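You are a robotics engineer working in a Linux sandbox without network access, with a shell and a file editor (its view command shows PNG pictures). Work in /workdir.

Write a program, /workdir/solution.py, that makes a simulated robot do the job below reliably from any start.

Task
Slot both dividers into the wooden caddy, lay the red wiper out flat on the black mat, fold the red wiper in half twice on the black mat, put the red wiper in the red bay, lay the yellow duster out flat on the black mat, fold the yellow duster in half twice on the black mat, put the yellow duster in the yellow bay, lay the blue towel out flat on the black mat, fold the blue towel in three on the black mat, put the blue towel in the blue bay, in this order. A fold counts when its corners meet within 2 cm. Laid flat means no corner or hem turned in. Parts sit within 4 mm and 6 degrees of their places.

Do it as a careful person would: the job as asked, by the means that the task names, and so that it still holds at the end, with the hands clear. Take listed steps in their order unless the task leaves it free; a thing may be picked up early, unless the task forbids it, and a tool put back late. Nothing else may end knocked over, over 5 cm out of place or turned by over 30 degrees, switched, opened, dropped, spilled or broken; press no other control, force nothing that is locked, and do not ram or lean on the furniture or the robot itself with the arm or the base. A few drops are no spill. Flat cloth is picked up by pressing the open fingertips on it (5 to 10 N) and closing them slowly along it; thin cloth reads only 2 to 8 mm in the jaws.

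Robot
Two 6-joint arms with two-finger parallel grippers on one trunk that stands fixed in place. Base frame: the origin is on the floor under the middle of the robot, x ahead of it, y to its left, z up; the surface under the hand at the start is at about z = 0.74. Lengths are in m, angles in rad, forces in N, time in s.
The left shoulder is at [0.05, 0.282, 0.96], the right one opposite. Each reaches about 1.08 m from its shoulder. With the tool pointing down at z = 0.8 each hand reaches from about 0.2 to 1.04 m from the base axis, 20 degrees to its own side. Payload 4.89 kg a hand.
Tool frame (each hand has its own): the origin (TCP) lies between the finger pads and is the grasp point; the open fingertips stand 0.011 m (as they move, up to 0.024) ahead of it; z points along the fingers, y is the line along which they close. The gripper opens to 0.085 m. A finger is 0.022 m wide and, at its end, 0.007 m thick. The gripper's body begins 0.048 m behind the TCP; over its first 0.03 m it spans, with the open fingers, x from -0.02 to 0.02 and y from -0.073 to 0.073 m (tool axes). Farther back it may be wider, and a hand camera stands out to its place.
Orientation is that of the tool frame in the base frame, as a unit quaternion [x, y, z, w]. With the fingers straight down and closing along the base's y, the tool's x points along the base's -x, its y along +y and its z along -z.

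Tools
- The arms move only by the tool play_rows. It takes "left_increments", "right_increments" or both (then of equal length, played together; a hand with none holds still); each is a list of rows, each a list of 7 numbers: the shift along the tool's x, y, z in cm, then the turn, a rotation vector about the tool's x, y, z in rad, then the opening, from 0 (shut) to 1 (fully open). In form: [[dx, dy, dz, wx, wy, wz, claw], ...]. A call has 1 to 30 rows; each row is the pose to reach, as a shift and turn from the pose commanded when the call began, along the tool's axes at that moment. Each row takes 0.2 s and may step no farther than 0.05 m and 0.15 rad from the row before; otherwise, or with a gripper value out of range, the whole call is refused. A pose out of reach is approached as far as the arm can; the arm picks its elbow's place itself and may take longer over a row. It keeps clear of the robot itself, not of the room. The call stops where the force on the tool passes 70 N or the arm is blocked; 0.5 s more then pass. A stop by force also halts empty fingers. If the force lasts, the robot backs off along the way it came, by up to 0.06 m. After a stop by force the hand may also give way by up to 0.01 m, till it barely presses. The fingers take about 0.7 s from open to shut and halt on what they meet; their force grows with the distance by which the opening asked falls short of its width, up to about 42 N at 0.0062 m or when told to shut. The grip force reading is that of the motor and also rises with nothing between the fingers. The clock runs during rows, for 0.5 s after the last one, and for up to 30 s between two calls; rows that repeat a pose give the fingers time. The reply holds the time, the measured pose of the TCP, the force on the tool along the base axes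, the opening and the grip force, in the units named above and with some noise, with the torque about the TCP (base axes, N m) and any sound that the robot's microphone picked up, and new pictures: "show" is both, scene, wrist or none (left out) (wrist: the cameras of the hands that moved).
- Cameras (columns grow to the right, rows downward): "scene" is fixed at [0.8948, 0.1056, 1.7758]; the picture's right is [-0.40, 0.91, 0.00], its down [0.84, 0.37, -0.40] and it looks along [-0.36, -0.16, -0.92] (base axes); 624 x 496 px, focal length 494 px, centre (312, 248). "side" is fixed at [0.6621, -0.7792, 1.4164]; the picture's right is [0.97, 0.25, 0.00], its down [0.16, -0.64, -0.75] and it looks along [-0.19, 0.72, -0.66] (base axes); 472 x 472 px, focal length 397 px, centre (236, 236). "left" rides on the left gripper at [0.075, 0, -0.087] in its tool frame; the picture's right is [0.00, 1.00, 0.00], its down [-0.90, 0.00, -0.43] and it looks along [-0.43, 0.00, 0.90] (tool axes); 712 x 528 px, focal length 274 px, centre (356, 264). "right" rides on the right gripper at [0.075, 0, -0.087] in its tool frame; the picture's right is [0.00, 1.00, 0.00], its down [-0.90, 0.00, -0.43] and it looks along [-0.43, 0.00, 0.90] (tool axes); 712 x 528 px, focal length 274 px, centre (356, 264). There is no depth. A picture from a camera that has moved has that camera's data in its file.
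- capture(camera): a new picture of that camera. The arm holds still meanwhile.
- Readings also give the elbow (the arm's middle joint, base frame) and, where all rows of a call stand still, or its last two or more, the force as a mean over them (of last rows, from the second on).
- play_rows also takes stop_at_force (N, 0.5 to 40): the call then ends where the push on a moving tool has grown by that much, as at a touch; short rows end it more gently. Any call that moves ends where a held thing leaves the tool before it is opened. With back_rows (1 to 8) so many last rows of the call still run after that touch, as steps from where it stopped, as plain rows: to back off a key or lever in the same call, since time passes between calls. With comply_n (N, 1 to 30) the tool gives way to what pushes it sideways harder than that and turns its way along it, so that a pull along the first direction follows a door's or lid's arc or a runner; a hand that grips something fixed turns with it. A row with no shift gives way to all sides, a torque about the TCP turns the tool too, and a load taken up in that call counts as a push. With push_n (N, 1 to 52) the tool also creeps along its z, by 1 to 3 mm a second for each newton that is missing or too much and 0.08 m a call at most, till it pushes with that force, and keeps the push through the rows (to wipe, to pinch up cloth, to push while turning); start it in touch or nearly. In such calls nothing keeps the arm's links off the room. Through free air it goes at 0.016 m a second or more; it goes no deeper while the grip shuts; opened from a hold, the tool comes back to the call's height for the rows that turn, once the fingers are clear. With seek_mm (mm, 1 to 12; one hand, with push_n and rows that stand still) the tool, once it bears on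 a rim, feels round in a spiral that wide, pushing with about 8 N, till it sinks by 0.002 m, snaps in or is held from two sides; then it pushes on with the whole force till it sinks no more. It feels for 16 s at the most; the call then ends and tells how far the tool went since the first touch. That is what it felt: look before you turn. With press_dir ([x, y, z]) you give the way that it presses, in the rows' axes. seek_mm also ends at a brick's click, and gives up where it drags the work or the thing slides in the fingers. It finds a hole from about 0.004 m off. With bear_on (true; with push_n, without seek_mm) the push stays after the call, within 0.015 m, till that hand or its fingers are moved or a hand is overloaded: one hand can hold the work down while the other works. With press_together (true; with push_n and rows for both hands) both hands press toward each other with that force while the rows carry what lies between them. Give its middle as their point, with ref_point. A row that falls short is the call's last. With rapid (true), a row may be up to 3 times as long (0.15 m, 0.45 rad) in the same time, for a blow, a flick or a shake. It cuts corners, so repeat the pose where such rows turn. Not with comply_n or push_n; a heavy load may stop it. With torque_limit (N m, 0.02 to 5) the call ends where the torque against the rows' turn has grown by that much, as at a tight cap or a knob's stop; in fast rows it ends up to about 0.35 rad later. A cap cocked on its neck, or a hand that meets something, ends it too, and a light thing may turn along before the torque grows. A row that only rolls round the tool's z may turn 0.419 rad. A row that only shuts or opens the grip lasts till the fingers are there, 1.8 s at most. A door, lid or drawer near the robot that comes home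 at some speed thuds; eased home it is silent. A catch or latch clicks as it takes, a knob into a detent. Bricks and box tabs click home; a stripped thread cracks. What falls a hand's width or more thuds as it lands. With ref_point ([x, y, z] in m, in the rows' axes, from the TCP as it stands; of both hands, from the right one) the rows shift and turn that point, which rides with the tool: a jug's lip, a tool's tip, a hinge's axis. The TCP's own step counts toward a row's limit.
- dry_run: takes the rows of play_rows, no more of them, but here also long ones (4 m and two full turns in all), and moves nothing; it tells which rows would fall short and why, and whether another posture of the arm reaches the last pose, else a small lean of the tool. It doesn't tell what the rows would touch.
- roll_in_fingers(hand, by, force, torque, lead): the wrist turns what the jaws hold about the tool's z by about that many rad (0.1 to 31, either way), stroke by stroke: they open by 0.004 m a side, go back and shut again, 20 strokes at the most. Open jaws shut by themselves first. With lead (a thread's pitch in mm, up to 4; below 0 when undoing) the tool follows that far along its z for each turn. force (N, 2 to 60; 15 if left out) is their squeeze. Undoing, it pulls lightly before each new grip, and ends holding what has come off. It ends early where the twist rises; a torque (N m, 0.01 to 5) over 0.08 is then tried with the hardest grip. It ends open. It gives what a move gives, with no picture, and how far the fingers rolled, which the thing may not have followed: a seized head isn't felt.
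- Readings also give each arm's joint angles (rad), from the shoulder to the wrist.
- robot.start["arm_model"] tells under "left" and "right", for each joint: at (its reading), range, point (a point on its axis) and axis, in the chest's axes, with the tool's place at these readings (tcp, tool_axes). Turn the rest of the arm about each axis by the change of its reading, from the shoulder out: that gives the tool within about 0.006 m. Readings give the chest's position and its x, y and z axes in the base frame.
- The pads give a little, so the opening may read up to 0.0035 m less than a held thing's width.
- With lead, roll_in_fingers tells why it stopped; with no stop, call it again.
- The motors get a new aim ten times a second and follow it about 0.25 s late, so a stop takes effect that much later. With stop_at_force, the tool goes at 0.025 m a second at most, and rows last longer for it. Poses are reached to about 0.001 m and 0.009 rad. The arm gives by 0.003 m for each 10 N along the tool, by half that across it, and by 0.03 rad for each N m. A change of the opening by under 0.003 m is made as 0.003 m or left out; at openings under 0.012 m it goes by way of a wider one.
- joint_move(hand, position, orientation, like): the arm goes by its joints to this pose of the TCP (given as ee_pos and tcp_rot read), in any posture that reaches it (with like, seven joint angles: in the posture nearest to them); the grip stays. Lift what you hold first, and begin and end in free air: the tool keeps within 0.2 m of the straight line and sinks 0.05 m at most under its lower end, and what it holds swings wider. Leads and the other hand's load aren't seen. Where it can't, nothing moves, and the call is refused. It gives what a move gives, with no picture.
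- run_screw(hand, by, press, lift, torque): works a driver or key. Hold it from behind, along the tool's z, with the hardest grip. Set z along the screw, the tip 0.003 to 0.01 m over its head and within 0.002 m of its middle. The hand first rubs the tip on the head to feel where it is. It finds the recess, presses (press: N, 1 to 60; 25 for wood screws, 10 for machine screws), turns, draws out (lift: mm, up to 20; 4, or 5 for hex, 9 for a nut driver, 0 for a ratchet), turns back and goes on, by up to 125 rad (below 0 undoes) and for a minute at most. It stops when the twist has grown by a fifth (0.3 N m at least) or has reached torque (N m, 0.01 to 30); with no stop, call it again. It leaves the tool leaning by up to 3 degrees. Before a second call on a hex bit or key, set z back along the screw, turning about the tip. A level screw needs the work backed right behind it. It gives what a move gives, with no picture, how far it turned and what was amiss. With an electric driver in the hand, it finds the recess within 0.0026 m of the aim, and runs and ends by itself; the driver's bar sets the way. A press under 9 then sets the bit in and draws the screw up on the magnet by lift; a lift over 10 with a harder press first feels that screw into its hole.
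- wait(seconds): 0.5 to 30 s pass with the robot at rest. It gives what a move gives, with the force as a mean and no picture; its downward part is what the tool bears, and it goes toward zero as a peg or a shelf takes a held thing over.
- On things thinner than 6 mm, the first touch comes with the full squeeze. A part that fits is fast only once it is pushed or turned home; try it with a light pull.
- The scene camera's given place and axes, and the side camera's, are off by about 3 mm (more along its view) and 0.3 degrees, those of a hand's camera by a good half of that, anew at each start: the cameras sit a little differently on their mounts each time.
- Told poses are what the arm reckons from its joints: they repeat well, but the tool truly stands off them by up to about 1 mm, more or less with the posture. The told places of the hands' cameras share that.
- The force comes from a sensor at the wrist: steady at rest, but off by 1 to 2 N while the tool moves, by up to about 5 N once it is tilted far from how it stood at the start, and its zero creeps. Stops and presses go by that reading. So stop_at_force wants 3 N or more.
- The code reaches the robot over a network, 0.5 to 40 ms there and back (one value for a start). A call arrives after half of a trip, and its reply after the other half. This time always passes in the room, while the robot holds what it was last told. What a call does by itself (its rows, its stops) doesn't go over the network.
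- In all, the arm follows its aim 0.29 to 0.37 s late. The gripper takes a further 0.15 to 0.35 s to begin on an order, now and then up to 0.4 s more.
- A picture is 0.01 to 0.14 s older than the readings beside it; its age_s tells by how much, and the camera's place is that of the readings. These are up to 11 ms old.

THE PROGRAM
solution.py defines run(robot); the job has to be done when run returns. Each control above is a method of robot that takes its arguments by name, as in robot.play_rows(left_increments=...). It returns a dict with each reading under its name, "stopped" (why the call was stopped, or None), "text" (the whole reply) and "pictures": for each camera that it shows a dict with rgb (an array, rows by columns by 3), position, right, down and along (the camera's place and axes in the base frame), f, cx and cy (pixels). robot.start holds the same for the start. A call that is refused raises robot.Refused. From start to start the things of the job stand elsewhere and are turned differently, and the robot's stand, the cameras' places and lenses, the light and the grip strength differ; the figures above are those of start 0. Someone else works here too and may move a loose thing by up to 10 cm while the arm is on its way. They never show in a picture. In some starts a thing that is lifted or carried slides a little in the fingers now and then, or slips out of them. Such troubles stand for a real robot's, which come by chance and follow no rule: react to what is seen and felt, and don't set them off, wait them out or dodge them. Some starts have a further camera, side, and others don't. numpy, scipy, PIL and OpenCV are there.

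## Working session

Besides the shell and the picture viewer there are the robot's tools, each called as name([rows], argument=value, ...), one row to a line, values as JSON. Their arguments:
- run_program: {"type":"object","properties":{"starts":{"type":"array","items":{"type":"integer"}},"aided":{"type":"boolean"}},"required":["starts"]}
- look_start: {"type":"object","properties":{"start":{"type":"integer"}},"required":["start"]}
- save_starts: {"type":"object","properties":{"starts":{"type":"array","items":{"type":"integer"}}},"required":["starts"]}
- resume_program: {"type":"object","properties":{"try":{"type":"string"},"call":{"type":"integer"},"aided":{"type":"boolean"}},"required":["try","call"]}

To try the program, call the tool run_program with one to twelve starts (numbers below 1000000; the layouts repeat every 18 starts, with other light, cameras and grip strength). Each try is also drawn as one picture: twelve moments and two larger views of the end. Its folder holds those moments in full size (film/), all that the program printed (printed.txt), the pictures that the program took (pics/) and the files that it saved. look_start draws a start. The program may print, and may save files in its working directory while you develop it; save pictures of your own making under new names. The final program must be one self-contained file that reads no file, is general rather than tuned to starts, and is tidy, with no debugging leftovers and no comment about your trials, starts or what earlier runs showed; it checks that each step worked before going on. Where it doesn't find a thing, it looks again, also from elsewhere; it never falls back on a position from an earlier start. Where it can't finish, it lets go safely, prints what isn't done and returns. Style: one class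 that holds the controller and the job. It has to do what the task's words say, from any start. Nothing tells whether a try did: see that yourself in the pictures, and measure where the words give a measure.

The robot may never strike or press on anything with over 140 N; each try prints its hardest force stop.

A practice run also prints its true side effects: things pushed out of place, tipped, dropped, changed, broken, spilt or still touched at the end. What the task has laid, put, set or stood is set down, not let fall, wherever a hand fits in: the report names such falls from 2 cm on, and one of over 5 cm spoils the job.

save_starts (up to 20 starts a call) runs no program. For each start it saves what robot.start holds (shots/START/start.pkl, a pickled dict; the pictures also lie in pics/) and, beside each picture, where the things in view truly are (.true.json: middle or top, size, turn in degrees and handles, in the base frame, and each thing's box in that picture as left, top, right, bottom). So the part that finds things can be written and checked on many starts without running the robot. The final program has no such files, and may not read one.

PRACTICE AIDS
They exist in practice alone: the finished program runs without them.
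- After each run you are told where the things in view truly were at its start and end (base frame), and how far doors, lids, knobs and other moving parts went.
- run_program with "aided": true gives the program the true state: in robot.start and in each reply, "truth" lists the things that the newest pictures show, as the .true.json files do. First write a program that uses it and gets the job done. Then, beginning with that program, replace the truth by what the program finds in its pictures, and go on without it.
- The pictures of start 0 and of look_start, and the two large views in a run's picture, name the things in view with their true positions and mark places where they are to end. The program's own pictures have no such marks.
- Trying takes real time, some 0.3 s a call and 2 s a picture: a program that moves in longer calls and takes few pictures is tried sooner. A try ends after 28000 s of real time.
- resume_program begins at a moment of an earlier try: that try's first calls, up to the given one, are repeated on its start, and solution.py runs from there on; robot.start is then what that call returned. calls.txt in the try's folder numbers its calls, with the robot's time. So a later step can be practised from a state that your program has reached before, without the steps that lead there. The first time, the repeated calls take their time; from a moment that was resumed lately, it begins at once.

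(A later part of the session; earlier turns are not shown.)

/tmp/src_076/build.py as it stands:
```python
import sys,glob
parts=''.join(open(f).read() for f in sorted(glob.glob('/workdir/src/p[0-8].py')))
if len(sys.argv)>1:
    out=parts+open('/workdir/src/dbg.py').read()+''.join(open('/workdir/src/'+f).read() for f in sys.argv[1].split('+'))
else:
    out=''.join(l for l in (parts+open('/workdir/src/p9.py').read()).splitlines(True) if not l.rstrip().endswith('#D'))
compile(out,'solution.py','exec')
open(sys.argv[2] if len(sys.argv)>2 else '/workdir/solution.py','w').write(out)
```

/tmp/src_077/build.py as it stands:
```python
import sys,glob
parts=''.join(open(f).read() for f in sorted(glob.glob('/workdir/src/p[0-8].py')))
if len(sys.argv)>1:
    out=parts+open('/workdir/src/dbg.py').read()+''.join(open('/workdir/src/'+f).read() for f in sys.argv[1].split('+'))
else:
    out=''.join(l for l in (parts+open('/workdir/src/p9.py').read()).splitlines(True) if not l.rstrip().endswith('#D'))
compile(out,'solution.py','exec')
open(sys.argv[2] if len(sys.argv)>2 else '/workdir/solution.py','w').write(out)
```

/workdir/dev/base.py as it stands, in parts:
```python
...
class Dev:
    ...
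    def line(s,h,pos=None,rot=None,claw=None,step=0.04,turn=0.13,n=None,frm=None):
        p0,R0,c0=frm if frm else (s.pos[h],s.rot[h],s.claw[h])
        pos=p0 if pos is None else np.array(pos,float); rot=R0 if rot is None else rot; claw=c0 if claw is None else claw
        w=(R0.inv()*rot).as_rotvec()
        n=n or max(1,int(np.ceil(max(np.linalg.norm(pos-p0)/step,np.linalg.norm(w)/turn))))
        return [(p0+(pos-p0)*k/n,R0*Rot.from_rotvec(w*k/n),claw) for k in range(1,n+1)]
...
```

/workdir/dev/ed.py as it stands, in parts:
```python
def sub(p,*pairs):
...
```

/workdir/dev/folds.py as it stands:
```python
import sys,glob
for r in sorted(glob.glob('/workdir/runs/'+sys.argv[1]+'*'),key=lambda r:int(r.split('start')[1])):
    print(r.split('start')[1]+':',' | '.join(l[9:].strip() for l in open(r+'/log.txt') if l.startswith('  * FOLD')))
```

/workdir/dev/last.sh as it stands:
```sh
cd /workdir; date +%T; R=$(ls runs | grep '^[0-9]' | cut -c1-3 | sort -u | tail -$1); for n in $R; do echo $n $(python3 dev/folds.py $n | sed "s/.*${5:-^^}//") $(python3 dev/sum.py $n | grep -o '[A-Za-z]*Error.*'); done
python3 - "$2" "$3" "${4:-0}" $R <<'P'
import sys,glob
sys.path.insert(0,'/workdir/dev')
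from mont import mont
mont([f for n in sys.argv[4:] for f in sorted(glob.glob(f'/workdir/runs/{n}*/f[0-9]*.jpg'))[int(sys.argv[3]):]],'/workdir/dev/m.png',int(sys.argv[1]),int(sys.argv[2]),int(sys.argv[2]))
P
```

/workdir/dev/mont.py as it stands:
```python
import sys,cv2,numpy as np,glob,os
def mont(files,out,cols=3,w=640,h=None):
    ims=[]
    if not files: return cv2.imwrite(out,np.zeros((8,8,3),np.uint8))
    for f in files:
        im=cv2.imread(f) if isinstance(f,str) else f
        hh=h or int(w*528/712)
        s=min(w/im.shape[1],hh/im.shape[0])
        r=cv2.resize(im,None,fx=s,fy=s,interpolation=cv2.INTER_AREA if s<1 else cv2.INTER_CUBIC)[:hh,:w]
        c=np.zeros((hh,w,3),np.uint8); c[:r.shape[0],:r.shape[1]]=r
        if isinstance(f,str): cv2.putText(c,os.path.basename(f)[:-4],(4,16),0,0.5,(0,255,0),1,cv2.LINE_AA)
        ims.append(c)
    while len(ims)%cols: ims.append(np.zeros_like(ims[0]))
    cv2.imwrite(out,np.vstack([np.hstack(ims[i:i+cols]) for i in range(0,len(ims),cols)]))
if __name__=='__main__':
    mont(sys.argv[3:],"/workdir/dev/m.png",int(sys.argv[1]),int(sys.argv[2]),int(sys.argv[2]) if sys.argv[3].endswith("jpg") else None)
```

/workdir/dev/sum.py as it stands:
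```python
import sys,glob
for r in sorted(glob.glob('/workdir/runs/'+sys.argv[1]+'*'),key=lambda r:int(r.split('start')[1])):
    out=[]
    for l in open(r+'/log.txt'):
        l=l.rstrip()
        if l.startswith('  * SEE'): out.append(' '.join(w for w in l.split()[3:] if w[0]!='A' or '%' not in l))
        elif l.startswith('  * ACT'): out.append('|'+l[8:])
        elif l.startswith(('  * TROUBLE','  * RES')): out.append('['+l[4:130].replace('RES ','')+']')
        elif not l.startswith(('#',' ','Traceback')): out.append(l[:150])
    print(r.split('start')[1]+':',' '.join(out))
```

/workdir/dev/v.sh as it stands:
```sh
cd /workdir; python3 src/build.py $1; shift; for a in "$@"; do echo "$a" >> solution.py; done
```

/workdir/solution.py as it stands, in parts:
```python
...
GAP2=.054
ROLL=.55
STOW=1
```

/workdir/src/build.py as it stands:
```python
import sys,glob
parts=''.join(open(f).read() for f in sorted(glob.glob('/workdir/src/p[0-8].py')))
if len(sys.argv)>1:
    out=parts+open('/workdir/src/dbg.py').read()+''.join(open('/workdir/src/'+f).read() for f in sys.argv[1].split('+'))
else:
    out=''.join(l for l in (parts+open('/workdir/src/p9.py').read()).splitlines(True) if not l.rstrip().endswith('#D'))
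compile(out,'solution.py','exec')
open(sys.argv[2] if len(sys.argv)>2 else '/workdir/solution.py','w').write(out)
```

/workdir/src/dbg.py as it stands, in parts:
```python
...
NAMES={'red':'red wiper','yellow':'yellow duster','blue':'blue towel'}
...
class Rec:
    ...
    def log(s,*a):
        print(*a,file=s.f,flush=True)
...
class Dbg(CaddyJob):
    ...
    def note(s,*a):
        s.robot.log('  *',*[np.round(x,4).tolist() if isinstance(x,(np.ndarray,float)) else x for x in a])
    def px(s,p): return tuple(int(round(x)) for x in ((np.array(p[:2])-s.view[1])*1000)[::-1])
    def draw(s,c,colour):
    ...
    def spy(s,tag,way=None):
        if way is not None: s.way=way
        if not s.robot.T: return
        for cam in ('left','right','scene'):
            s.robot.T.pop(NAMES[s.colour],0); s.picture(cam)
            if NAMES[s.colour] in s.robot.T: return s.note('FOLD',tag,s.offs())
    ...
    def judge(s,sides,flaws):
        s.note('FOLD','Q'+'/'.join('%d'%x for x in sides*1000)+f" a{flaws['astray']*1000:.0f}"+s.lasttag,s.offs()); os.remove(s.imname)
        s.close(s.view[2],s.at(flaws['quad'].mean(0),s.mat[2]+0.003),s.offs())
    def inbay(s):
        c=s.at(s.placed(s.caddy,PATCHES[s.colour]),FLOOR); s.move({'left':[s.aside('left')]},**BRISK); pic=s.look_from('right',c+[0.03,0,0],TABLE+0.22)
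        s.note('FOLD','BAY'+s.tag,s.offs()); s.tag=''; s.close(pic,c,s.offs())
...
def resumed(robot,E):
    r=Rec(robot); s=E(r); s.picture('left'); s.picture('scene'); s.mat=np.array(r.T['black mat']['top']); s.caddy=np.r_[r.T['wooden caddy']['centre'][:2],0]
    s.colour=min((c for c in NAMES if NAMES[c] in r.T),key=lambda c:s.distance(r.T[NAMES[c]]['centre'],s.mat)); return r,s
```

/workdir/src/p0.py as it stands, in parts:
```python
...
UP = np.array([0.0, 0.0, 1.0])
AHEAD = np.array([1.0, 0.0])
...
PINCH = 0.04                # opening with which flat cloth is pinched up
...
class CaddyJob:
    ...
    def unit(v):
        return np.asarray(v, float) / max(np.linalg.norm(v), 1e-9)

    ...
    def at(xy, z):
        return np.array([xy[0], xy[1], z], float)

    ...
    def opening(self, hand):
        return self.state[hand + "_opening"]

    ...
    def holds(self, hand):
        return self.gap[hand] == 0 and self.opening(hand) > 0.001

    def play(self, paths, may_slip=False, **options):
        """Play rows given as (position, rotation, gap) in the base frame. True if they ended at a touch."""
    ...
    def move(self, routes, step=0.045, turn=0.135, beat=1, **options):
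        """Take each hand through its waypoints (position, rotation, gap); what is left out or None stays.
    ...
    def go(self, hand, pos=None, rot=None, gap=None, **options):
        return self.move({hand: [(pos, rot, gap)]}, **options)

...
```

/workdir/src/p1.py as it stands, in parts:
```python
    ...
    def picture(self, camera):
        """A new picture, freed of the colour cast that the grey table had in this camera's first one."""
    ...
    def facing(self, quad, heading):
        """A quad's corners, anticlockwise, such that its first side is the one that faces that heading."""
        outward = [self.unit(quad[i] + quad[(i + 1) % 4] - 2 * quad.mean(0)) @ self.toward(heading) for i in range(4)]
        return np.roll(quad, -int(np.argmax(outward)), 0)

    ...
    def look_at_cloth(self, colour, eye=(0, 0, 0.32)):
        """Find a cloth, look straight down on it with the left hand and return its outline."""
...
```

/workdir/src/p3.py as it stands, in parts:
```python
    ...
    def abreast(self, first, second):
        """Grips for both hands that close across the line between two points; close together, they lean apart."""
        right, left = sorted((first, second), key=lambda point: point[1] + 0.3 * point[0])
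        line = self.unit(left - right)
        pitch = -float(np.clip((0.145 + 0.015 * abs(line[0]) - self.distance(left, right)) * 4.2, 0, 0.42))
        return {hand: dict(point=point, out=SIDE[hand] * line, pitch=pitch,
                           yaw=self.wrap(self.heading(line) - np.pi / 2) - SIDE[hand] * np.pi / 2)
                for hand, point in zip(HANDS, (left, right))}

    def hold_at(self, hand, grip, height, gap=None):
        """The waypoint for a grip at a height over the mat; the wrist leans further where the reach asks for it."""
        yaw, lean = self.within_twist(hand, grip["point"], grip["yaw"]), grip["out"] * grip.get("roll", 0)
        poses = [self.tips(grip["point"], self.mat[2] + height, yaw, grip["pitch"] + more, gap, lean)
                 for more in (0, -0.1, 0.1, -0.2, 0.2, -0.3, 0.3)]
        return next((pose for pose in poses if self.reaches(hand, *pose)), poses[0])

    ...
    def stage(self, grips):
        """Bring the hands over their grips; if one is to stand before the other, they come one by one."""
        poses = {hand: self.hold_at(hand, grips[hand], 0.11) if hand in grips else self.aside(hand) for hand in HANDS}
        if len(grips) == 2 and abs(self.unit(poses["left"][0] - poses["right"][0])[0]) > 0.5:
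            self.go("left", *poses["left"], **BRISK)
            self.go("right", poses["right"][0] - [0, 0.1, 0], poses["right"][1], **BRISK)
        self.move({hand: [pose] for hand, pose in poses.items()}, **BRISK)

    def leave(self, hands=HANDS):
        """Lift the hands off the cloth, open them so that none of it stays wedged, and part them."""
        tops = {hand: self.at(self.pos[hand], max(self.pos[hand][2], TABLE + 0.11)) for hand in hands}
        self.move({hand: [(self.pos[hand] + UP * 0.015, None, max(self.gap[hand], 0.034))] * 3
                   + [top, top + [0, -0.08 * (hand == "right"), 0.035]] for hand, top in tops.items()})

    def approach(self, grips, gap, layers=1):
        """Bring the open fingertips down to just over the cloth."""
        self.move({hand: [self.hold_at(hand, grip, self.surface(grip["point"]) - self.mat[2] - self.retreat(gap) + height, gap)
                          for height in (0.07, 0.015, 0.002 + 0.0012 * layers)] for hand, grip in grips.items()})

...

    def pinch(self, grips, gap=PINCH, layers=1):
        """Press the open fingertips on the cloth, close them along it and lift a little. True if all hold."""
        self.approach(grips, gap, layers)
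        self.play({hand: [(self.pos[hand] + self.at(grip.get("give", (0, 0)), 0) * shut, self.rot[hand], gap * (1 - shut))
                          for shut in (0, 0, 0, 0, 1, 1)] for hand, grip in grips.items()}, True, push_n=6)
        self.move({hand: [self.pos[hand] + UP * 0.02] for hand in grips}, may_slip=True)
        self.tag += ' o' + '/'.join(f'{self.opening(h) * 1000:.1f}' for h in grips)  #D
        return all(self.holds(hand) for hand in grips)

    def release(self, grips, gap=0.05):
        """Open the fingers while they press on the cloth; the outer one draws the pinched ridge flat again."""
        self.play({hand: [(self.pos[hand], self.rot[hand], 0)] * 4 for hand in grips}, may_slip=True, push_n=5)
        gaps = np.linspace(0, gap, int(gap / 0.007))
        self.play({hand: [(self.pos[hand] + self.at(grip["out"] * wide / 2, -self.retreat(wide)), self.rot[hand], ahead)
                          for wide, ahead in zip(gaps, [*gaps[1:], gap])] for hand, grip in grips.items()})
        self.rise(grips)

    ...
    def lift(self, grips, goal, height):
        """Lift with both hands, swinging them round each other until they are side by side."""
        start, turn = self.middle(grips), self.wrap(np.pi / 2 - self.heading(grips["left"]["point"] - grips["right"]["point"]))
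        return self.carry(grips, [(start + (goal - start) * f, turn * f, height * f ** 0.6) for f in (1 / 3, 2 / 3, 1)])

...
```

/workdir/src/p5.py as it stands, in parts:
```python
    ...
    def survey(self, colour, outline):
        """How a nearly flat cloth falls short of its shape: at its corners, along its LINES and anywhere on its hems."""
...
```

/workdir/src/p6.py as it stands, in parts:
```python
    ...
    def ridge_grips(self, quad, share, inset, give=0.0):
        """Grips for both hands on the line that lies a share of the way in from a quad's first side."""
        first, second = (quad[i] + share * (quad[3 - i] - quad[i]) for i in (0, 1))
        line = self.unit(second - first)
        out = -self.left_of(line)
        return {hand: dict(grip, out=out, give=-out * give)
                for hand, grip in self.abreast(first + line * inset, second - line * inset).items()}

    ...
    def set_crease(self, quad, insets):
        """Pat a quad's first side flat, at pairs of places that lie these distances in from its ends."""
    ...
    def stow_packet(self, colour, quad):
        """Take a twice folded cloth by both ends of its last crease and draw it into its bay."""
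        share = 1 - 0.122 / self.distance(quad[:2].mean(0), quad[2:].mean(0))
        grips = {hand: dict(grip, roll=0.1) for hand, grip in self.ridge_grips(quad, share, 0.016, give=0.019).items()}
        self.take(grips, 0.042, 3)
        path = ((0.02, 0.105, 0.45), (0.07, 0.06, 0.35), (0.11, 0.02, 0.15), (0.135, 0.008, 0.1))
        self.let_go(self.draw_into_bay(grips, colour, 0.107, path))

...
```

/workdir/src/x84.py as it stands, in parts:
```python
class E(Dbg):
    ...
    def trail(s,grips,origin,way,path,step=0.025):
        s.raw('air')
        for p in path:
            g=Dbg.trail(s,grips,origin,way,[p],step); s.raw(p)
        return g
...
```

View /workdir/dev/m.png

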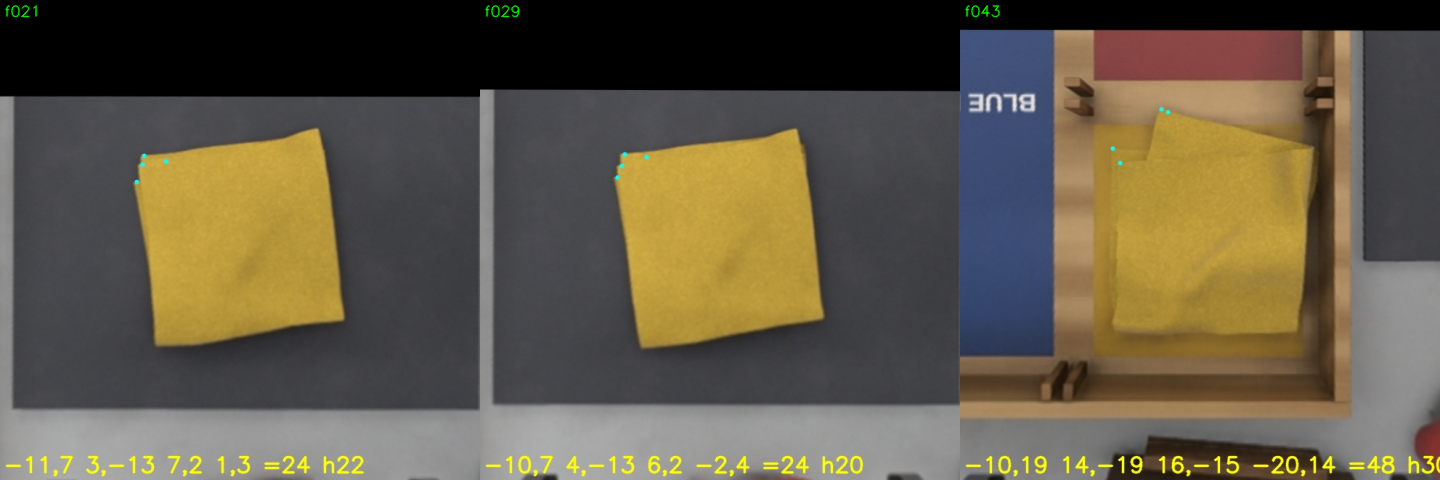

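```bash
cd /workdir
cat > src/x87.py <<'E'
GAP=.04; GAP2=.054; FORCE=6; LIFT=0; MID=0; UPP=.008; ROLL=.55; INSET=.014; STOW=0; PAT=0
class E(Dbg):
    def fold2(s,quad):
        grips=s.ridge_grips(quad,0.5,0.014); g=grips['right']; g['point']=g['point']+s.unit(grips['left']['point']-g['point'])*(INSET-.014)
        s.stage(grips)
        s.pinch({'left':grips['left']},GAP,2)
        if LIFT: s.go('left',s.pos['left']+UP*LIFT)
        s.approach({'right':g},GAP2,2); h='right'
        if MID:
            s.play({h:[(s.pos[h],s.rot[h],x) for x in [GAP2]*4+[MID]*2]},True,push_n=FORCE); s.picture(h)
            s.move({h:[s.pos[h]+UP*UPP,(None,None,0.0),(None,None,0.0)]})
        else:
            s.play({h:[(s.pos[h],s.rot[h],x) for x in [GAP2]*4+[0]*2]},True,push_n=FORCE); s.picture(h)
        s.move({h:[s.pos[h]+UP*0.02]},may_slip=True); s.tag+=f' o{s.opening(h)*1000:.1f}'
        grips=s.lift(grips,s.mat[:2]-AHEAD*0.13,0.14)
        s.spy('air'); s.picture('right')
        path=[(a,h,ROLL) for a,h in ((-0.13,0.125),(-0.08,0.092),(-0.03,0.06),(0.015,0.028),(0.065,0.01),(0.09,0.005))]
        grips=s.trail(grips,s.mat[:2],AHEAD,path)
        s.spy('down')
        routes={}
        for hand,grip in grips.items():
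            opened=s.hold_at(hand,grip,0.004,0.016)
            routes[hand]=[(None,None,0.016)]+[opened]*3+[opened[0]+s.at(grip['out']*0.035,0.012),opened[0]+s.at(grip['out']*0.06,0.05)]
        s.move(routes,step=0.02); s.leave(grips)
    def folded(s,colour,size):
        s.outline=o=s.look_at_cloth(colour,(0.11,0,0.19)); f=s.survey(colour,o)
        s.judge(np.linalg.norm(f['quad']-np.roll(f['quad'],-1,0),axis=1),f); return f['quad']
def run(robot):
    r,s=resumed(robot,E); c=s.colour; side=.255
    try:
        s.fold2(s.facing(s.folded(c,(side,side/2)),np.pi/2))
        q=s.folded(c,0)
        if PAT: s.set_crease(s.facing(q,np.pi/2),[(0.012,0.012)]); q=s.folded(c,0)
        if STOW: s.stow_packet(c,q); s.inbay()
    except Exception: r.log(traceback.format_exc())
E
sh dev/v.sh x87.py GAP2=.08 PAT=1
```

```text
(no output)
```

resume_program(try="078_start1", call=72, aided=true)

```text
start 1: the program ran to its end; ended at 181 s after 32 calls; force stops 0; side effects: none; picture: runs/087_start1/film.png
truly, at the start (base frame, m): long divider middle [0.806, -0.235, 0.772], turned -95.0 degrees; short divider middle [0.766, -0.232, 0.772], turned -95.0 degrees; red wiper middle [0.73, -0.007, 0.757], its own corners [[0.682, 0.086, 0.741], [0.691, -0.011, 0.741], [0.792, -0.046, 0.741], [0.757, 0.059, 0.741]], 25% lying open; black mat top [0.462, 0.025, 0.744], turned -90.0 degrees; red bay top [0.422, -0.255, 0.746], turned -90.0 degrees; yellow duster middle [0.959, 0.036, 0.754], its own corners [[0.949, 0.148, 0.745], [0.959, 0.052, 0.741], [0.945, -0.09, 0.741], [1.03, 0.049, 0.741]], 26% lying open; yellow bay top [0.612, -0.255, 0.746], turned -90.0 degrees; blue towel middle [0.72, 0.284, 0.754], its own corners [[0.732, 0.382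, 0.741], [0.773, 0.289, 0.741], [0.73, 0.195, 0.741], [0.595, 0.231, 0.741]], 33% lying open; blue bay top [0.517, -0.41, 0.746], turned -90.0 degrees; wooden caddy middle [0.517, -0.325, 0.762], turned -90.0 degrees; divider rest middle [0.786, -0.234, 0.752], turned -95.0 degrees
truly, at the end (base frame, m): long divider middle [0.806, -0.235, 0.772], turned -94.0 degrees; short divider middle [0.766, -0.232, 0.772], turned -95.0 degrees; red wiper middle [0.73, -0.007, 0.757], its own corners [[0.682, 0.086, 0.741], [0.691, -0.011, 0.741], [0.792, -0.046, 0.741], [0.757, 0.059, 0.741]], 25% lying open; black mat top [0.462, 0.025, 0.744], turned -90.0 degrees; red bay top [0.422, -0.255, 0.746], turned -90.0 degrees; yellow duster middle [0.511, 0.02, 0.747], its own corners [[0.466, -0.049, 0.745], [0.459, -0.043, 0.745], [0.46, -0.054, 0.748], [0.471, -0.055, 0.747]], 27% lying open; yellow bay top [0.612, -0.255, 0.746], turned -90.0 degrees; blue towel middle [0.72, 0.284, 0.754], its own corners [[0.732, 0.382, 0.741], [0.773, 0.289, 0.741], [0.73, 0.195, 0.741], [0.595, 0.231, 0.741]], 33% lying open; blue bay top [0.517, -0.41, 0.746], turned -90.0 degrees; wooden caddy middle [0.517, -0.325, 0.762], turned -90.0 degrees; divider rest middle [0.786, -0.234, 0.752], turned -95.0 degrees; short stitching lock middle [0.672, -0.64, 0.748], turned -96.0 degrees
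```

```bash
cd /workdir; sh dev/v.sh x87.py GAP2=.084 MID=.026 UPP=.012
```

```text
(no output)
```

resume_program(try="078_start1", call=72, aided=true)

```text
start 1: the program ran to its end; ended at 164 s after 25 calls; force stops 0; side effects: none; picture: runs/088_start1/film.png
truly, at the start (base frame, m): long divider middle [0.806, -0.235, 0.772], turned -95.0 degrees; short divider middle [0.766, -0.232, 0.772], turned -95.0 degrees; red wiper middle [0.73, -0.007, 0.757], its own corners [[0.682, 0.086, 0.741], [0.691, -0.011, 0.741], [0.792, -0.046, 0.741], [0.757, 0.059, 0.741]], 25% lying open; black mat top [0.462, 0.025, 0.744], turned -90.0 degrees; red bay top [0.422, -0.255, 0.746], turned -90.0 degrees; yellow duster middle [0.959, 0.036, 0.754], its own corners [[0.949, 0.148, 0.745], [0.959, 0.052, 0.741], [0.945, -0.09, 0.741], [1.03, 0.049, 0.741]], 26% lying open; yellow bay top [0.612, -0.255, 0.746], turned -90.0 degrees; blue towel middle [0.72, 0.284, 0.754], its own corners [[0.732, 0.382, 0.741], [0.773, 0.289, 0.741], [0.73, 0.195, 0.741], [0.595, 0.231, 0.741]], 33% lying open; blue bay top [0.517, -0.41, 0.746], turned -90.0 degrees; wooden caddy middle [0.517, -0.325, 0.762], turned -90.0 degrees; divider rest middle [0.786, -0.234, 0.752], turned -95.0 degrees
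truly, at the end (base frame, m): long divider middle [0.806, -0.235, 0.772], turned -94.0 degrees; short divider middle [0.766, -0.232, 0.772], turned -95.0 degrees; red wiper middle [0.73, -0.007, 0.757], its own corners [[0.682, 0.086, 0.741], [0.691, -0.011, 0.741], [0.792, -0.046, 0.741], [0.757, 0.059, 0.741]], 25% lying open; black mat top [0.462, 0.025, 0.744], turned -90.0 degrees; red bay top [0.422, -0.255, 0.746], turned -90.0 degrees; yellow duster middle [0.504, 0.019, 0.747], its own corners [[0.454, -0.046, 0.745], [0.448, -0.041, 0.746], [0.447, -0.047, 0.749], [0.453, -0.049, 0.749]], 26% lying open; yellow bay top [0.612, -0.255, 0.746], turned -90.0 degrees; blue towel middle [0.72, 0.284, 0.754], its own corners [[0.732, 0.382, 0.741], [0.773, 0.289, 0.741], [0.73, 0.195, 0.741], [0.595, 0.231, 0.741]], 33% lying open; blue bay top [0.517, -0.41, 0.746], turned -90.0 degrees; wooden caddy middle [0.517, -0.325, 0.762], turned -90.0 degrees; divider rest middle [0.786, -0.234, 0.752], turned -95.0 degrees; short stitching lock middle [0.672, -0.64, 0.748], turned -96.0 degrees
```

```bash
cd /workdir; sh dev/last.sh 2 3 480 1; grep "'right'" runs/08[78]*/log.txt
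```

```text
12:20:49
087 1: Q256/129/252/126 a3 01:2,3 32:0,-1 h9 | air 5,-6 6,-4 3,4 -13,8 | down -2,-2 6,-8 4,4 -10,5 =21 h35 | Q125/132/138/134 a9 o3.2 o3.2 -2,-2 6,-8 5,4 -8,6 =20 h20 | Q125/131/136/134 a7 -2,-1 5,-7 4,4 -7,5 =17 h15
088 1: Q256/129/252/126 a3 01:2,3 32:0,-1 h9 | air 1,-2 3,-2 2,0 -6,4 | down -3,0 2,-5 3,1 -3,3 =10 h29 | Q127/130/130/132 a4 o3.2 o3.2 -4,0 2,-5 4,1 -2,3 =10 h18
runs/087_start1/log.txt:#13 148.8 capture{'camera': 'right'}
runs/087_start1/log.txt:#17 152.8 capture{'camera': 'right'}
runs/088_start1/log.txt:#13 145.8 capture{'camera': 'right'}
runs/088_start1/log.txt:#19 151.9 capture{'camera': 'right'}
```

View /workdir/dev/m.png

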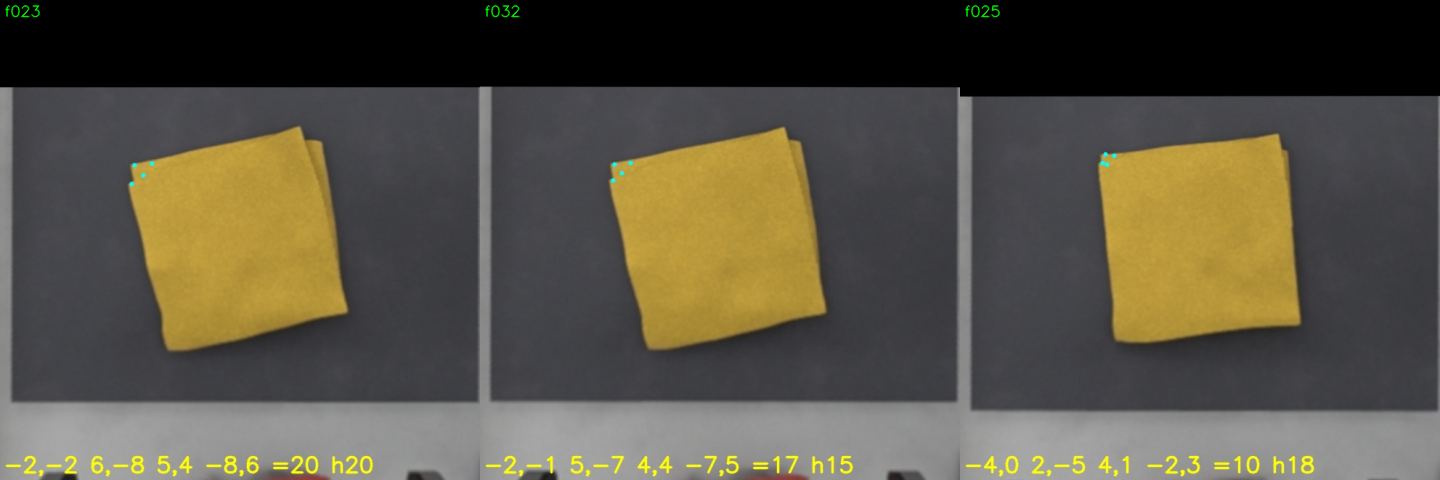

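```bash
cd /workdir; sh dev/v.sh x87.py GAP2=.084 MID=.026 UPP=.012 STOW=1
```

```text
(no output)
```

resume_program(try="078_start1", call=72, aided=true)

```text
start 1: the program ran to its end; ended at 194 s after 39 calls; force stops 0; side effects: none; picture: runs/089_start1/film.png
truly, at the start (base frame, m): long divider middle [0.806, -0.235, 0.772], turned -95.0 degrees; short divider middle [0.766, -0.232, 0.772], turned -95.0 degrees; red wiper middle [0.73, -0.007, 0.757], its own corners [[0.682, 0.086, 0.741], [0.691, -0.011, 0.741], [0.792, -0.046, 0.741], [0.757, 0.059, 0.741]], 25% lying open; black mat top [0.462, 0.025, 0.744], turned -90.0 degrees; red bay top [0.422, -0.255, 0.746], turned -90.0 degrees; yellow duster middle [0.959, 0.036, 0.754], its own corners [[0.949, 0.148, 0.745], [0.959, 0.052, 0.741], [0.945, -0.09, 0.741], [1.03, 0.049, 0.741]], 26% lying open; yellow bay top [0.612, -0.255, 0.746], turned -90.0 degrees; blue towel middle [0.72, 0.284, 0.754], its own corners [[0.732, 0.382, 0.741], [0.773, 0.289, 0.741], [0.73, 0.195, 0.741], [0.595, 0.231, 0.741]], 33% lying open; blue bay top [0.517, -0.41, 0.746], turned -90.0 degrees; wooden caddy middle [0.517, -0.325, 0.762], turned -90.0 degrees; divider rest middle [0.786, -0.234, 0.752], turned -95.0 degrees
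truly, at the end (base frame, m): long divider middle [0.806, -0.235, 0.772], turned -94.0 degrees; short divider middle [0.766, -0.232, 0.772], turned -95.0 degrees; red wiper middle [0.73, -0.007, 0.757], its own corners [[0.682, 0.086, 0.741], [0.691, -0.011, 0.741], [0.792, -0.046, 0.741], [0.757, 0.059, 0.741]], 25% lying open; black mat top [0.462, 0.025, 0.744], turned -90.0 degrees; red bay top [0.422, -0.255, 0.746], turned -90.0 degrees; yellow duster middle [0.612, -0.255, 0.75], its own corners [[0.55, -0.314, 0.747], [0.547, -0.311, 0.748], [0.55, -0.314, 0.753], [0.563, -0.319, 0.751]], 26% lying open; yellow bay top [0.612, -0.255, 0.746], turned -90.0 degrees; blue towel middle [0.72, 0.284, 0.754], its own corners [[0.732, 0.382, 0.741], [0.773, 0.289, 0.741], [0.73, 0.195, 0.741], [0.595, 0.231, 0.741]], 33% lying open; blue bay top [0.517, -0.41, 0.746], turned -90.0 degrees; wooden caddy middle [0.517, -0.325, 0.762], turned -90.0 degrees; divider rest middle [0.786, -0.234, 0.752], turned -95.0 degrees; red scrap tray middle [0.677, 0.465, 0.756], turned -90.0 degrees; blue impeller middle [0.627, 0.59, 0.758], turned -78.0 degrees; cracked impeller middle [0.737, 0.59, 0.758], turned -90.0 degrees; short stitching lock middle [0.672, -0.64, 0.748], turned -96.0 degrees
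```

resume_program(try="078_start9", call=95, aided=true)

```text
start 9: the program ran to its end; ended at 229 s after 38 calls; force stops 0; side effects: none; picture: runs/090_start9/film.png
truly, at the start (base frame, m): long divider middle [0.884, -0.261, 0.772], turned -75.0 degrees; short divider middle [0.845, -0.272, 0.772], turned -75.0 degrees; red wiper middle [0.755, 0.108, 0.756], its own corners [[0.705, 0.199, 0.759], [0.694, 0.117, 0.741], [0.8, 0.088, 0.741], [0.738, 0.187, 0.745]], 21% lying open; black mat top [0.512, 0.075, 0.744], turned -90.0 degrees; red bay top [0.472, -0.205, 0.746], turned -90.0 degrees; yellow duster middle [0.954, 0.109, 0.756], its own corners [[0.992, 0.213, 0.743], [0.954, 0.131, 0.74], [0.879, 0.003, 0.741], [0.961, 0.138, 0.777]], 23% lying open; yellow bay top [0.662, -0.205, 0.746], turned -90.0 degrees; blue towel middle [0.748, 0.371, 0.756], its own corners [[0.781, 0.459, 0.741], [0.807, 0.351, 0.742], [0.753, 0.256, 0.744], [0.641, 0.367, 0.741]], 29% lying open; blue bay top [0.567, -0.36, 0.746], turned -90.0 degrees; wooden caddy middle [0.567, -0.275, 0.762], turned -90.0 degrees; red scrap tray middle [0.727, 0.515, 0.756], turned -90.0 degrees; divider rest middle [0.864, -0.267, 0.752], turned -75.0 degrees
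truly, at the end (base frame, m): long divider middle [0.884, -0.261, 0.772], turned -75.0 degrees; short divider middle [0.845, -0.272, 0.772], turned -75.0 degrees; red wiper middle [0.468, -0.199, 0.754], its own corners [[0.409, -0.261, 0.747], [0.396, -0.225, 0.747], [0.381, -0.224, 0.765], [0.421, -0.269, 0.747]], 27% lying open; black mat top [0.512, 0.075, 0.744], turned -90.0 degrees; red bay top [0.472, -0.205, 0.746], turned -90.0 degrees; yellow duster middle [0.954, 0.109, 0.756], its own corners [[0.992, 0.213, 0.743], [0.954, 0.131, 0.74], [0.879, 0.003, 0.741], [0.961, 0.138, 0.777]], 23% lying open; yellow bay top [0.662, -0.205, 0.746], turned -90.0 degrees; blue towel middle [0.748, 0.371, 0.756], its own corners [[0.781, 0.459, 0.741], [0.807, 0.351, 0.742], [0.753, 0.256, 0.744], [0.641, 0.367, 0.741]], 29% lying open; blue bay top [0.567, -0.36, 0.746], turned -90.0 degrees; wooden caddy middle [0.567, -0.275, 0.762], turned -90.0 degrees; red scrap tray middle [0.727, 0.515, 0.756], turned -90.0 degrees; blue impeller middle [0.677, 0.64, 0.758], turned -78.0 degrees; cracked impeller middle [0.787, 0.64, 0.758], turned -90.0 degrees; divider rest middle [0.864, -0.267, 0.752], turned -75.0 degrees
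```

```bash
cd /workdir; sh dev/last.sh 2 3 420 0
```

```text
12:33:30
089 1: Q256/129/252/126 a3 01:2,3 32:0,-1 h9 | air 1,-2 2,-3 2,1 -4,4 | down -3,1 3,-5 3,2 -2,3 =10 h27 | Q128/130/130/131 a3 o3.2 o3.2 -4,1 2,-5 2,2 -2,3 =10 h17 | air 12,-1 8,-2 -1,-1 -19,3 | down 3,0 5,-4 3,0 -10,4 =17 h30 | BAY o4.9/2.9 2,0 6,-4 2,0 -10,4 =18 h26
090 9: Q257/129/256/128 a3 01:5,-1 32:2,-2 h10 | air -6,6 10,-2 2,10 -6,-14 | down -8,1 14,-13 4,8 -12,4 =31 h31 | Q131/137/123/127 a5 o0.0 o5.6 -7,1 14,-13 5,8 -11,5 =31 h29 | air -4,16 10,-20 18,-26 -24,30 | down -7,16 6,-20 21,-22 -19,24 =64 h44 | BAY o3.2/2.8 -7,16 6,-20 21,-21 -19,24 =63 h42
```

View /workdir/dev/m.png

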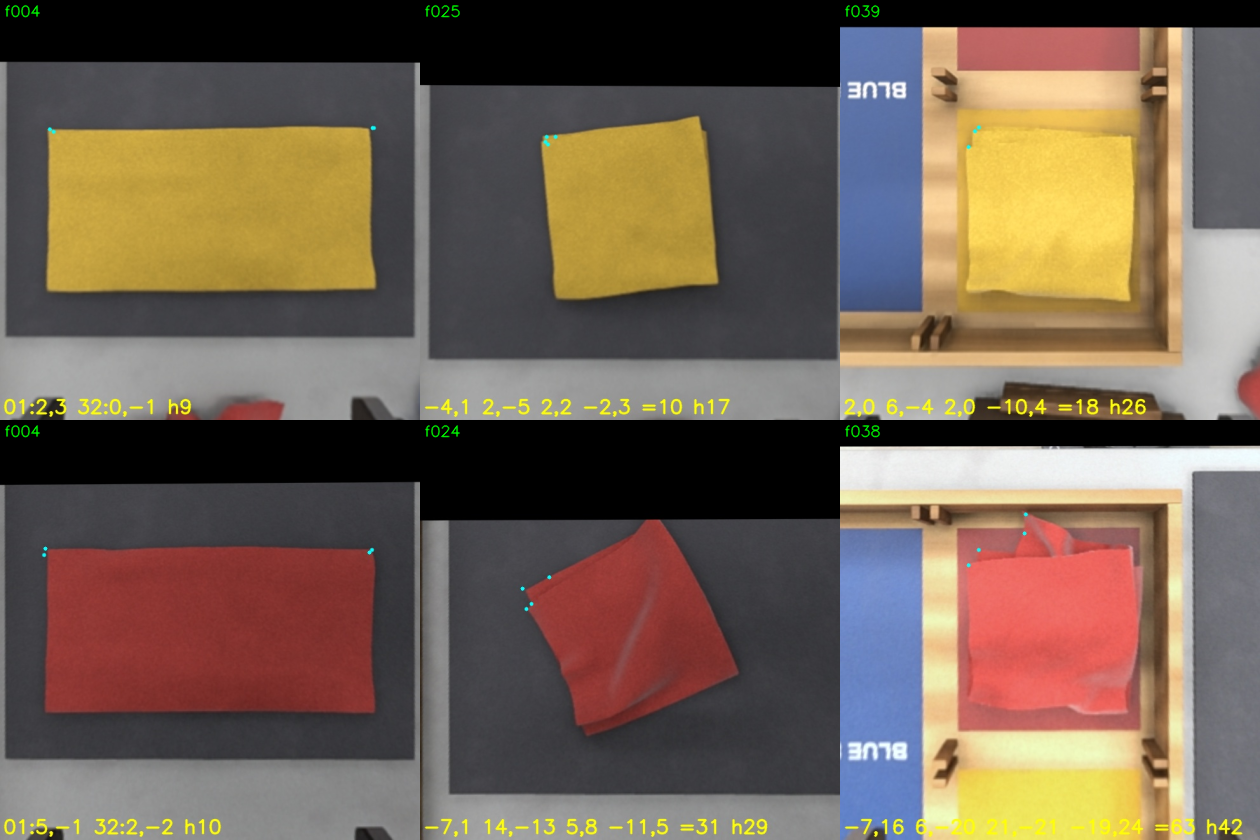

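```bash
cd /workdir; python3 - <<'E'
import sys; sys.path.insert(0,'dev')
from ed import sub
sub('p3.py',('    def pinch(self','    def release('),'''    def pinch(self, grips, gap=PINCH, layers=1, arch=0.0):
        """Press the open fingertips on the cloth, close them along it and lift a little. True if all hold.

        With arch, the pressing ends at that opening, and the arch that it has raised is taken off the ground.
        """
        self.approach(grips, gap, layers)
        self.play({hand: [(self.pos[hand] + self.at(grip.get("give", (0, 0)), 0) * shut, self.rot[hand], arch if shut else gap)
                          for shut in (0, 0, 0, 0, 1, 1)] for hand, grip in grips.items()}, True, push_n=6)
        if arch:
            self.move({hand: [self.pos[hand] + UP * 0.3 * (gap - PINCH), (None, None, 0.0), (None, None, 0.0)] for hand in grips})
        self.move({hand: [self.pos[hand] + UP * 0.02] for hand in grips}, may_slip=True)
        self.tag += ' o' + '/'.join(f'{self.opening(h) * 1000:.1f}' for h in grips)  #D
        return all(self.holds(hand) for hand in grips)

''')
sub('x87.py',("        s.pinch({'left'","        grips=s.lift"),"""        assert s.pinch({'left':grips['left']},GAP,2,MID0)
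        if LIFT: s.go('left',s.pos['left']+UP*LIFT)
        assert s.pinch({'right':g},GAP2,2,MID)
""","GAP=.04; GAP2=.054; FORCE=6; LIFT=0; MID=0;","GAP=.054; MID0=.018; GAP2=.084; LIFT=0; MID=.026;")
E
cat dev/ed.py; sed -n '/def pinch/,/def put_back/p' src/p3.py; sh dev/v.sh x87.py STOW=1
```

```text
def sub(p,*pairs):
    p='/workdir/src/'+p; s=open(p).read()
    for a,b in zip(pairs[::2],pairs[1::2]):
        if isinstance(a,tuple): i=s.index(a[0]); j=s.index(a[1],i+1) if a[1] else len(s); s=s[:i]+b+s[j:]
        else:
            assert a in s,a
            s=s.replace(a,b)
    open(p,'w').write(s)
    def pinch(self, grips, gap=PINCH, layers=1, arch=0.0):
        """Press the open fingertips on the cloth, close them along it and lift a little. True if all hold.

        With arch, the pressing ends at that opening, and the arch that it has raised is taken off the ground.
        """
        self.approach(grips, gap, layers)
        self.play({hand: [(self.pos[hand] + self.at(grip.get("give", (0, 0)), 0) * shut, self.rot[hand], arch if shut else gap)
                          for shut in (0, 0, 0, 0, 1, 1)] for hand, grip in grips.items()}, True, push_n=6)
        if arch:
            self.move({hand: [self.pos[hand] + UP * 0.3 * (gap - PINCH), (None, None, 0.0), (None, None, 0.0)] for hand in grips})
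        self.move({hand: [self.pos[hand] + UP * 0.02] for hand in grips}, may_slip=True)
        self.tag += ' o' + '/'.join(f'{self.opening(h) * 1000:.1f}' for h in grips)  #D
        return all(self.holds(hand) for hand in grips)

    def release(self, grips, gap=0.05):
        """Open the fingers while they press on the cloth; the outer one draws the pinched ridge flat again."""
        self.play({hand: [(self.pos[hand], self.rot[hand], 0)] * 4 for hand in grips}, may_slip=True, push_n=5)
        gaps = np.linspace(0, gap, int(gap / 0.007))
        self.play({hand: [(self.pos[hand] + self.at(grip["out"] * wide / 2, -self.retreat(wide)), self.rot[hand], ahead)
                          for wide, ahead in zip(gaps, [*gaps[1:], gap])] for hand, grip in grips.items()})
        self.rise(grips)

    def put_back(self, grips):
```

resume_program(try="078_start9", call=95, aided=true)

```text
start 9: the program ran to its end; ended at 230 s after 39 calls; force stops 0; side effects: none; picture: runs/091_start9/film.png
truly, at the start (base frame, m): long divider middle [0.884, -0.261, 0.772], turned -75.0 degrees; short divider middle [0.845, -0.272, 0.772], turned -75.0 degrees; red wiper middle [0.755, 0.108, 0.756], its own corners [[0.705, 0.199, 0.759], [0.694, 0.117, 0.741], [0.8, 0.088, 0.741], [0.738, 0.187, 0.745]], 21% lying open; black mat top [0.512, 0.075, 0.744], turned -90.0 degrees; red bay top [0.472, -0.205, 0.746], turned -90.0 degrees; yellow duster middle [0.954, 0.109, 0.756], its own corners [[0.992, 0.213, 0.743], [0.954, 0.131, 0.74], [0.879, 0.003, 0.741], [0.961, 0.138, 0.777]], 23% lying open; yellow bay top [0.662, -0.205, 0.746], turned -90.0 degrees; blue towel middle [0.748, 0.371, 0.756], its own corners [[0.781, 0.459, 0.741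], [0.807, 0.351, 0.742], [0.753, 0.256, 0.744], [0.641, 0.367, 0.741]], 29% lying open; blue bay top [0.567, -0.36, 0.746], turned -90.0 degrees; wooden caddy middle [0.567, -0.275, 0.762], turned -90.0 degrees; red scrap tray middle [0.727, 0.515, 0.756], turned -90.0 degrees; divider rest middle [0.864, -0.267, 0.752], turned -75.0 degrees
truly, at the end (base frame, m): long divider middle [0.884, -0.261, 0.772], turned -75.0 degrees; short divider middle [0.845, -0.272, 0.772], turned -75.0 degrees; red wiper middle [0.466, -0.206, 0.751], its own corners [[0.406, -0.265, 0.747], [0.392, -0.248, 0.747], [0.392, -0.259, 0.747], [0.417, -0.269, 0.749]], 28% lying open; black mat top [0.512, 0.075, 0.744], turned -90.0 degrees; red bay top [0.472, -0.205, 0.746], turned -90.0 degrees; yellow duster middle [0.954, 0.109, 0.756], its own corners [[0.992, 0.213, 0.743], [0.954, 0.131, 0.74], [0.879, 0.003, 0.741], [0.961, 0.138, 0.777]], 23% lying open; yellow bay top [0.662, -0.206, 0.746], turned -90.0 degrees; blue towel middle [0.748, 0.371, 0.756], its own corners [[0.781, 0.459, 0.741], [0.807, 0.351, 0.742], [0.753, 0.256, 0.744], [0.641, 0.367, 0.741]], 29% lying open; blue bay top [0.567, -0.361, 0.746], turned -90.0 degrees; wooden caddy middle [0.567, -0.275, 0.762], turned -90.0 degrees; red scrap tray middle [0.727, 0.515, 0.756], turned -90.0 degrees; blue impeller middle [0.677, 0.64, 0.758], turned -78.0 degrees; cracked impeller middle [0.787, 0.64, 0.758], turned -90.0 degrees; divider rest middle [0.864, -0.267, 0.752], turned -75.0 degrees
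```

```bash
cd /workdir; sh dev/last.sh 1 3 420 1; cut -c1-170 runs/091*/log.txt | sed -n 10,24p
```

```text
12:37:58
091 9: Q257/129/256/128 a3 01:5,-1 32:2,-2 h10 | air -10,6 8,-8 6,0 -4,2 | down -13,6 8,-11 6,1 -1,3 =27 h33 | Q127/132/132/134 a4 o4.0 o4.0 -13,6 8,-11 6,1 -1,3 =27 h23 | air -13,6 17,-16 14,-3 -17,13 | down -4,4 10,-12 10,-2 -16,9 =34 h29 | BAY o3.6/2.8 -4,5 10,-12 10,-1 -15,9 =33 h27
#7 169.5 {'rapid': True} | L [0.6281,0.075,0.8798] F[-0.1,0.0,-0.5] o84.8 | R [0.5168,0.0775,0.8802] F[0.4,-0.4,-0.9] o84.8
#8 171.0  | L [0.6275,0.0751,0.7706] F[0.6,-0.4,-0.5] o54.0
#9 172.0 {'push_n': 6} | L [0.6267,0.0754,0.7671] F[0.1,-1.0,0.7] o54.0 TXT left hand out of reach, approached as far as the arm can: row 2 (row 2: the arm would meet the
#10 178.1  | L [0.6266,0.0758,0.7716] F[0.1,-0.8,-0.5] o4.0
#11 178.9  | L [0.6266,0.0757,0.7909] F[0.3,-0.4,-1.3] o4.0
#12 181.5  | R [0.5161,0.0784,0.7621] F[0.2,-0.7,-0.5] o84.8
#13 185.2 {'push_n': 6} | R [0.5162,0.0786,0.7704] F[1.4,0.7,7.0] o25.6
#14 186.1  | R [0.515,0.078,0.7795] F[0.2,-1.2,-1.2] o8.4 STOP stopped in row 2 (right hand): the held thing left the tool; the commanded pose is now the measured one
#15 187.2  | R [0.5162,0.0784,0.7836] F[0.1,-0.5,-1.5] o4.0
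#16 188.0  | R [0.5163,0.0781,0.8033] F[0.5,-0.4,-1.7] o4.0
#17 191.1  | L [0.3817,0.1289,0.909] F[-0.9,-1.6,-1.0] o4.0 | R [0.3811,0.0196,0.9099] F[0.0,1.0,-1.1] o4.0
#18 191.1 capture{'camera': 'left'}
  * FOLD air -10,6 8,-8 6,0 -4,2
#19 191.1 capture{'camera': 'right'}
#20 195.6  | L [0.6149,0.1295,0.7746] F[0.8,-0.7,-0.3] o3.6 | R [0.6138,0.0191,0.7749] F[-0.7,2.6,2.0] o4.0
```

```bash
cd /workdir; grep -h "^#9 " runs/091*/log.txt; grep -hE "^#1[2-7] " runs/089*/log.txt | cut -c1-200; python3 - <<'E'
import sys; sys.path.insert(0,'dev')
from ed import sub
sub('p3.py','''        if arch:
''','''        if arch:
            self.stagepic(grips)  #D
''','''        self.move({hand: [self.pos[hand] + UP * 0.02] for hand in grips}, may_slip=True)
        self.tag''','''            self.stagepic(grips)  #D
        self.move({hand: [self.pos[hand] + UP * 0.02] for hand in grips}, may_slip=True)
        self.tag''','(None, None, 0.0), (None, None, 0.0)] for hand in grips})','(None, None, 0.0), (None, None, 0.0)]\n                       for hand in grips}, may_slip=True)',
'(0.145 + 0.015 * abs(line[0])','(0.15 + 0.02 * abs(line[0])')
sub('dbg.py',"    def px(s,p)","    def stagepic(s,grips): pass\n    def px(s,p)")
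sub('x87.py',"    def folded(s","""    def stagepic(s,grips):
        h=list(grips)[0]; s.picture(h); T=np.array(s.robot.T[NAMES[s.colour]]['own_corners']); s.note('RAW',h,np.int32((T-s.mat)[:,:2]*1000),s.robot.T[NAMES[s.colour]]['top_z'])
    def folded(s""")
E
sh dev/v.sh x87.py STOW=0
```

```text
#9 172.0 {'push_n': 6} | L [0.6267,0.0754,0.7671] F[0.1,-1.0,0.7] o54.0 TXT left hand out of reach, approached as far as the arm can: row 2 (row 2: the arm would meet the robot's body; short by 0.0 m and 0.0 rad)
#12 145.5 {'push_n': 6} | R [0.4656,0.0205,0.7691] F[3.5,-0.3,7.0] o25.9
#13 145.5 capture{'camera': 'right'}
#14 146.4  | R [0.4644,0.0195,0.7778] F[0.9,-0.1,0.4] o3.6 STOP stopped in row 2 (right hand): the held thing left the tool; the commanded pose is now the measured one
#15 147.5  | R [0.4653,0.0208,0.7808] F[0.8,0.5,0.3] o3.2
#16 148.4  | R [0.4655,0.0209,0.801] F[0.5,0.2,0.0] o3.2
#17 151.4  | L [0.3319,0.0824,0.9093] F[1.4,0.1,-0.3] o3.2 | R [0.3326,-0.0312,0.9106] F[0.2,-0.2,0.6] o3.2
```

resume_program(try="078_start9", call=95, aided=true)

```text
start 9: the program ran to its end; ended at 200 s after 28 calls; force stops 0; side effects: none; picture: runs/092_start9/film.png
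truly, at the start (base frame, m): long divider middle [0.884, -0.261, 0.772], turned -75.0 degrees; short divider middle [0.845, -0.272, 0.772], turned -75.0 degrees; red wiper middle [0.755, 0.108, 0.756], its own corners [[0.705, 0.199, 0.759], [0.694, 0.117, 0.741], [0.8, 0.088, 0.741], [0.738, 0.187, 0.745]], 21% lying open; black mat top [0.512, 0.075, 0.744], turned -90.0 degrees; red bay top [0.472, -0.205, 0.746], turned -90.0 degrees; yellow duster middle [0.954, 0.109, 0.756], its own corners [[0.992, 0.213, 0.743], [0.954, 0.131, 0.74], [0.879, 0.003, 0.741], [0.961, 0.138, 0.777]], 23% lying open; yellow bay top [0.662, -0.205, 0.746], turned -90.0 degrees; blue towel middle [0.748, 0.371, 0.756], its own corners [[0.781, 0.459, 0.741], [0.807, 0.351, 0.742], [0.753, 0.256, 0.744], [0.641, 0.367, 0.741]], 29% lying open; blue bay top [0.567, -0.36, 0.746], turned -90.0 degrees; wooden caddy middle [0.567, -0.275, 0.762], turned -90.0 degrees; red scrap tray middle [0.727, 0.515, 0.756], turned -90.0 degrees; divider rest middle [0.864, -0.267, 0.752], turned -75.0 degrees
truly, at the end (base frame, m): long divider middle [0.884, -0.261, 0.772], turned -75.0 degrees; short divider middle [0.845, -0.272, 0.772], turned -75.0 degrees; red wiper middle [0.59, 0.084, 0.749], its own corners [[0.541, 0.017, 0.745], [0.53, 0.028, 0.745], [0.502, 0.054, 0.745], [0.506, 0.056, 0.747]], 29% lying open; black mat top [0.512, 0.075, 0.744], turned -90.0 degrees; red bay top [0.472, -0.205, 0.746], turned -90.0 degrees; yellow duster middle [0.954, 0.109, 0.756], its own corners [[0.992, 0.213, 0.743], [0.954, 0.131, 0.74], [0.879, 0.003, 0.741], [0.961, 0.138, 0.777]], 23% lying open; yellow bay top [0.662, -0.205, 0.746], turned -90.0 degrees; blue towel middle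 [0.748, 0.371, 0.756], its own corners [[0.781, 0.459, 0.741], [0.807, 0.351, 0.742], [0.753, 0.256, 0.744], [0.641, 0.367, 0.741]], 29% lying open; blue bay top [0.567, -0.36, 0.746], turned -90.0 degrees; wooden caddy middle [0.567, -0.275, 0.762], turned -90.0 degrees; divider rest middle [0.864, -0.267, 0.752], turned -75.0 degrees; short stitching lock middle [0.722, -0.59, 0.748], turned -96.0 degrees
```

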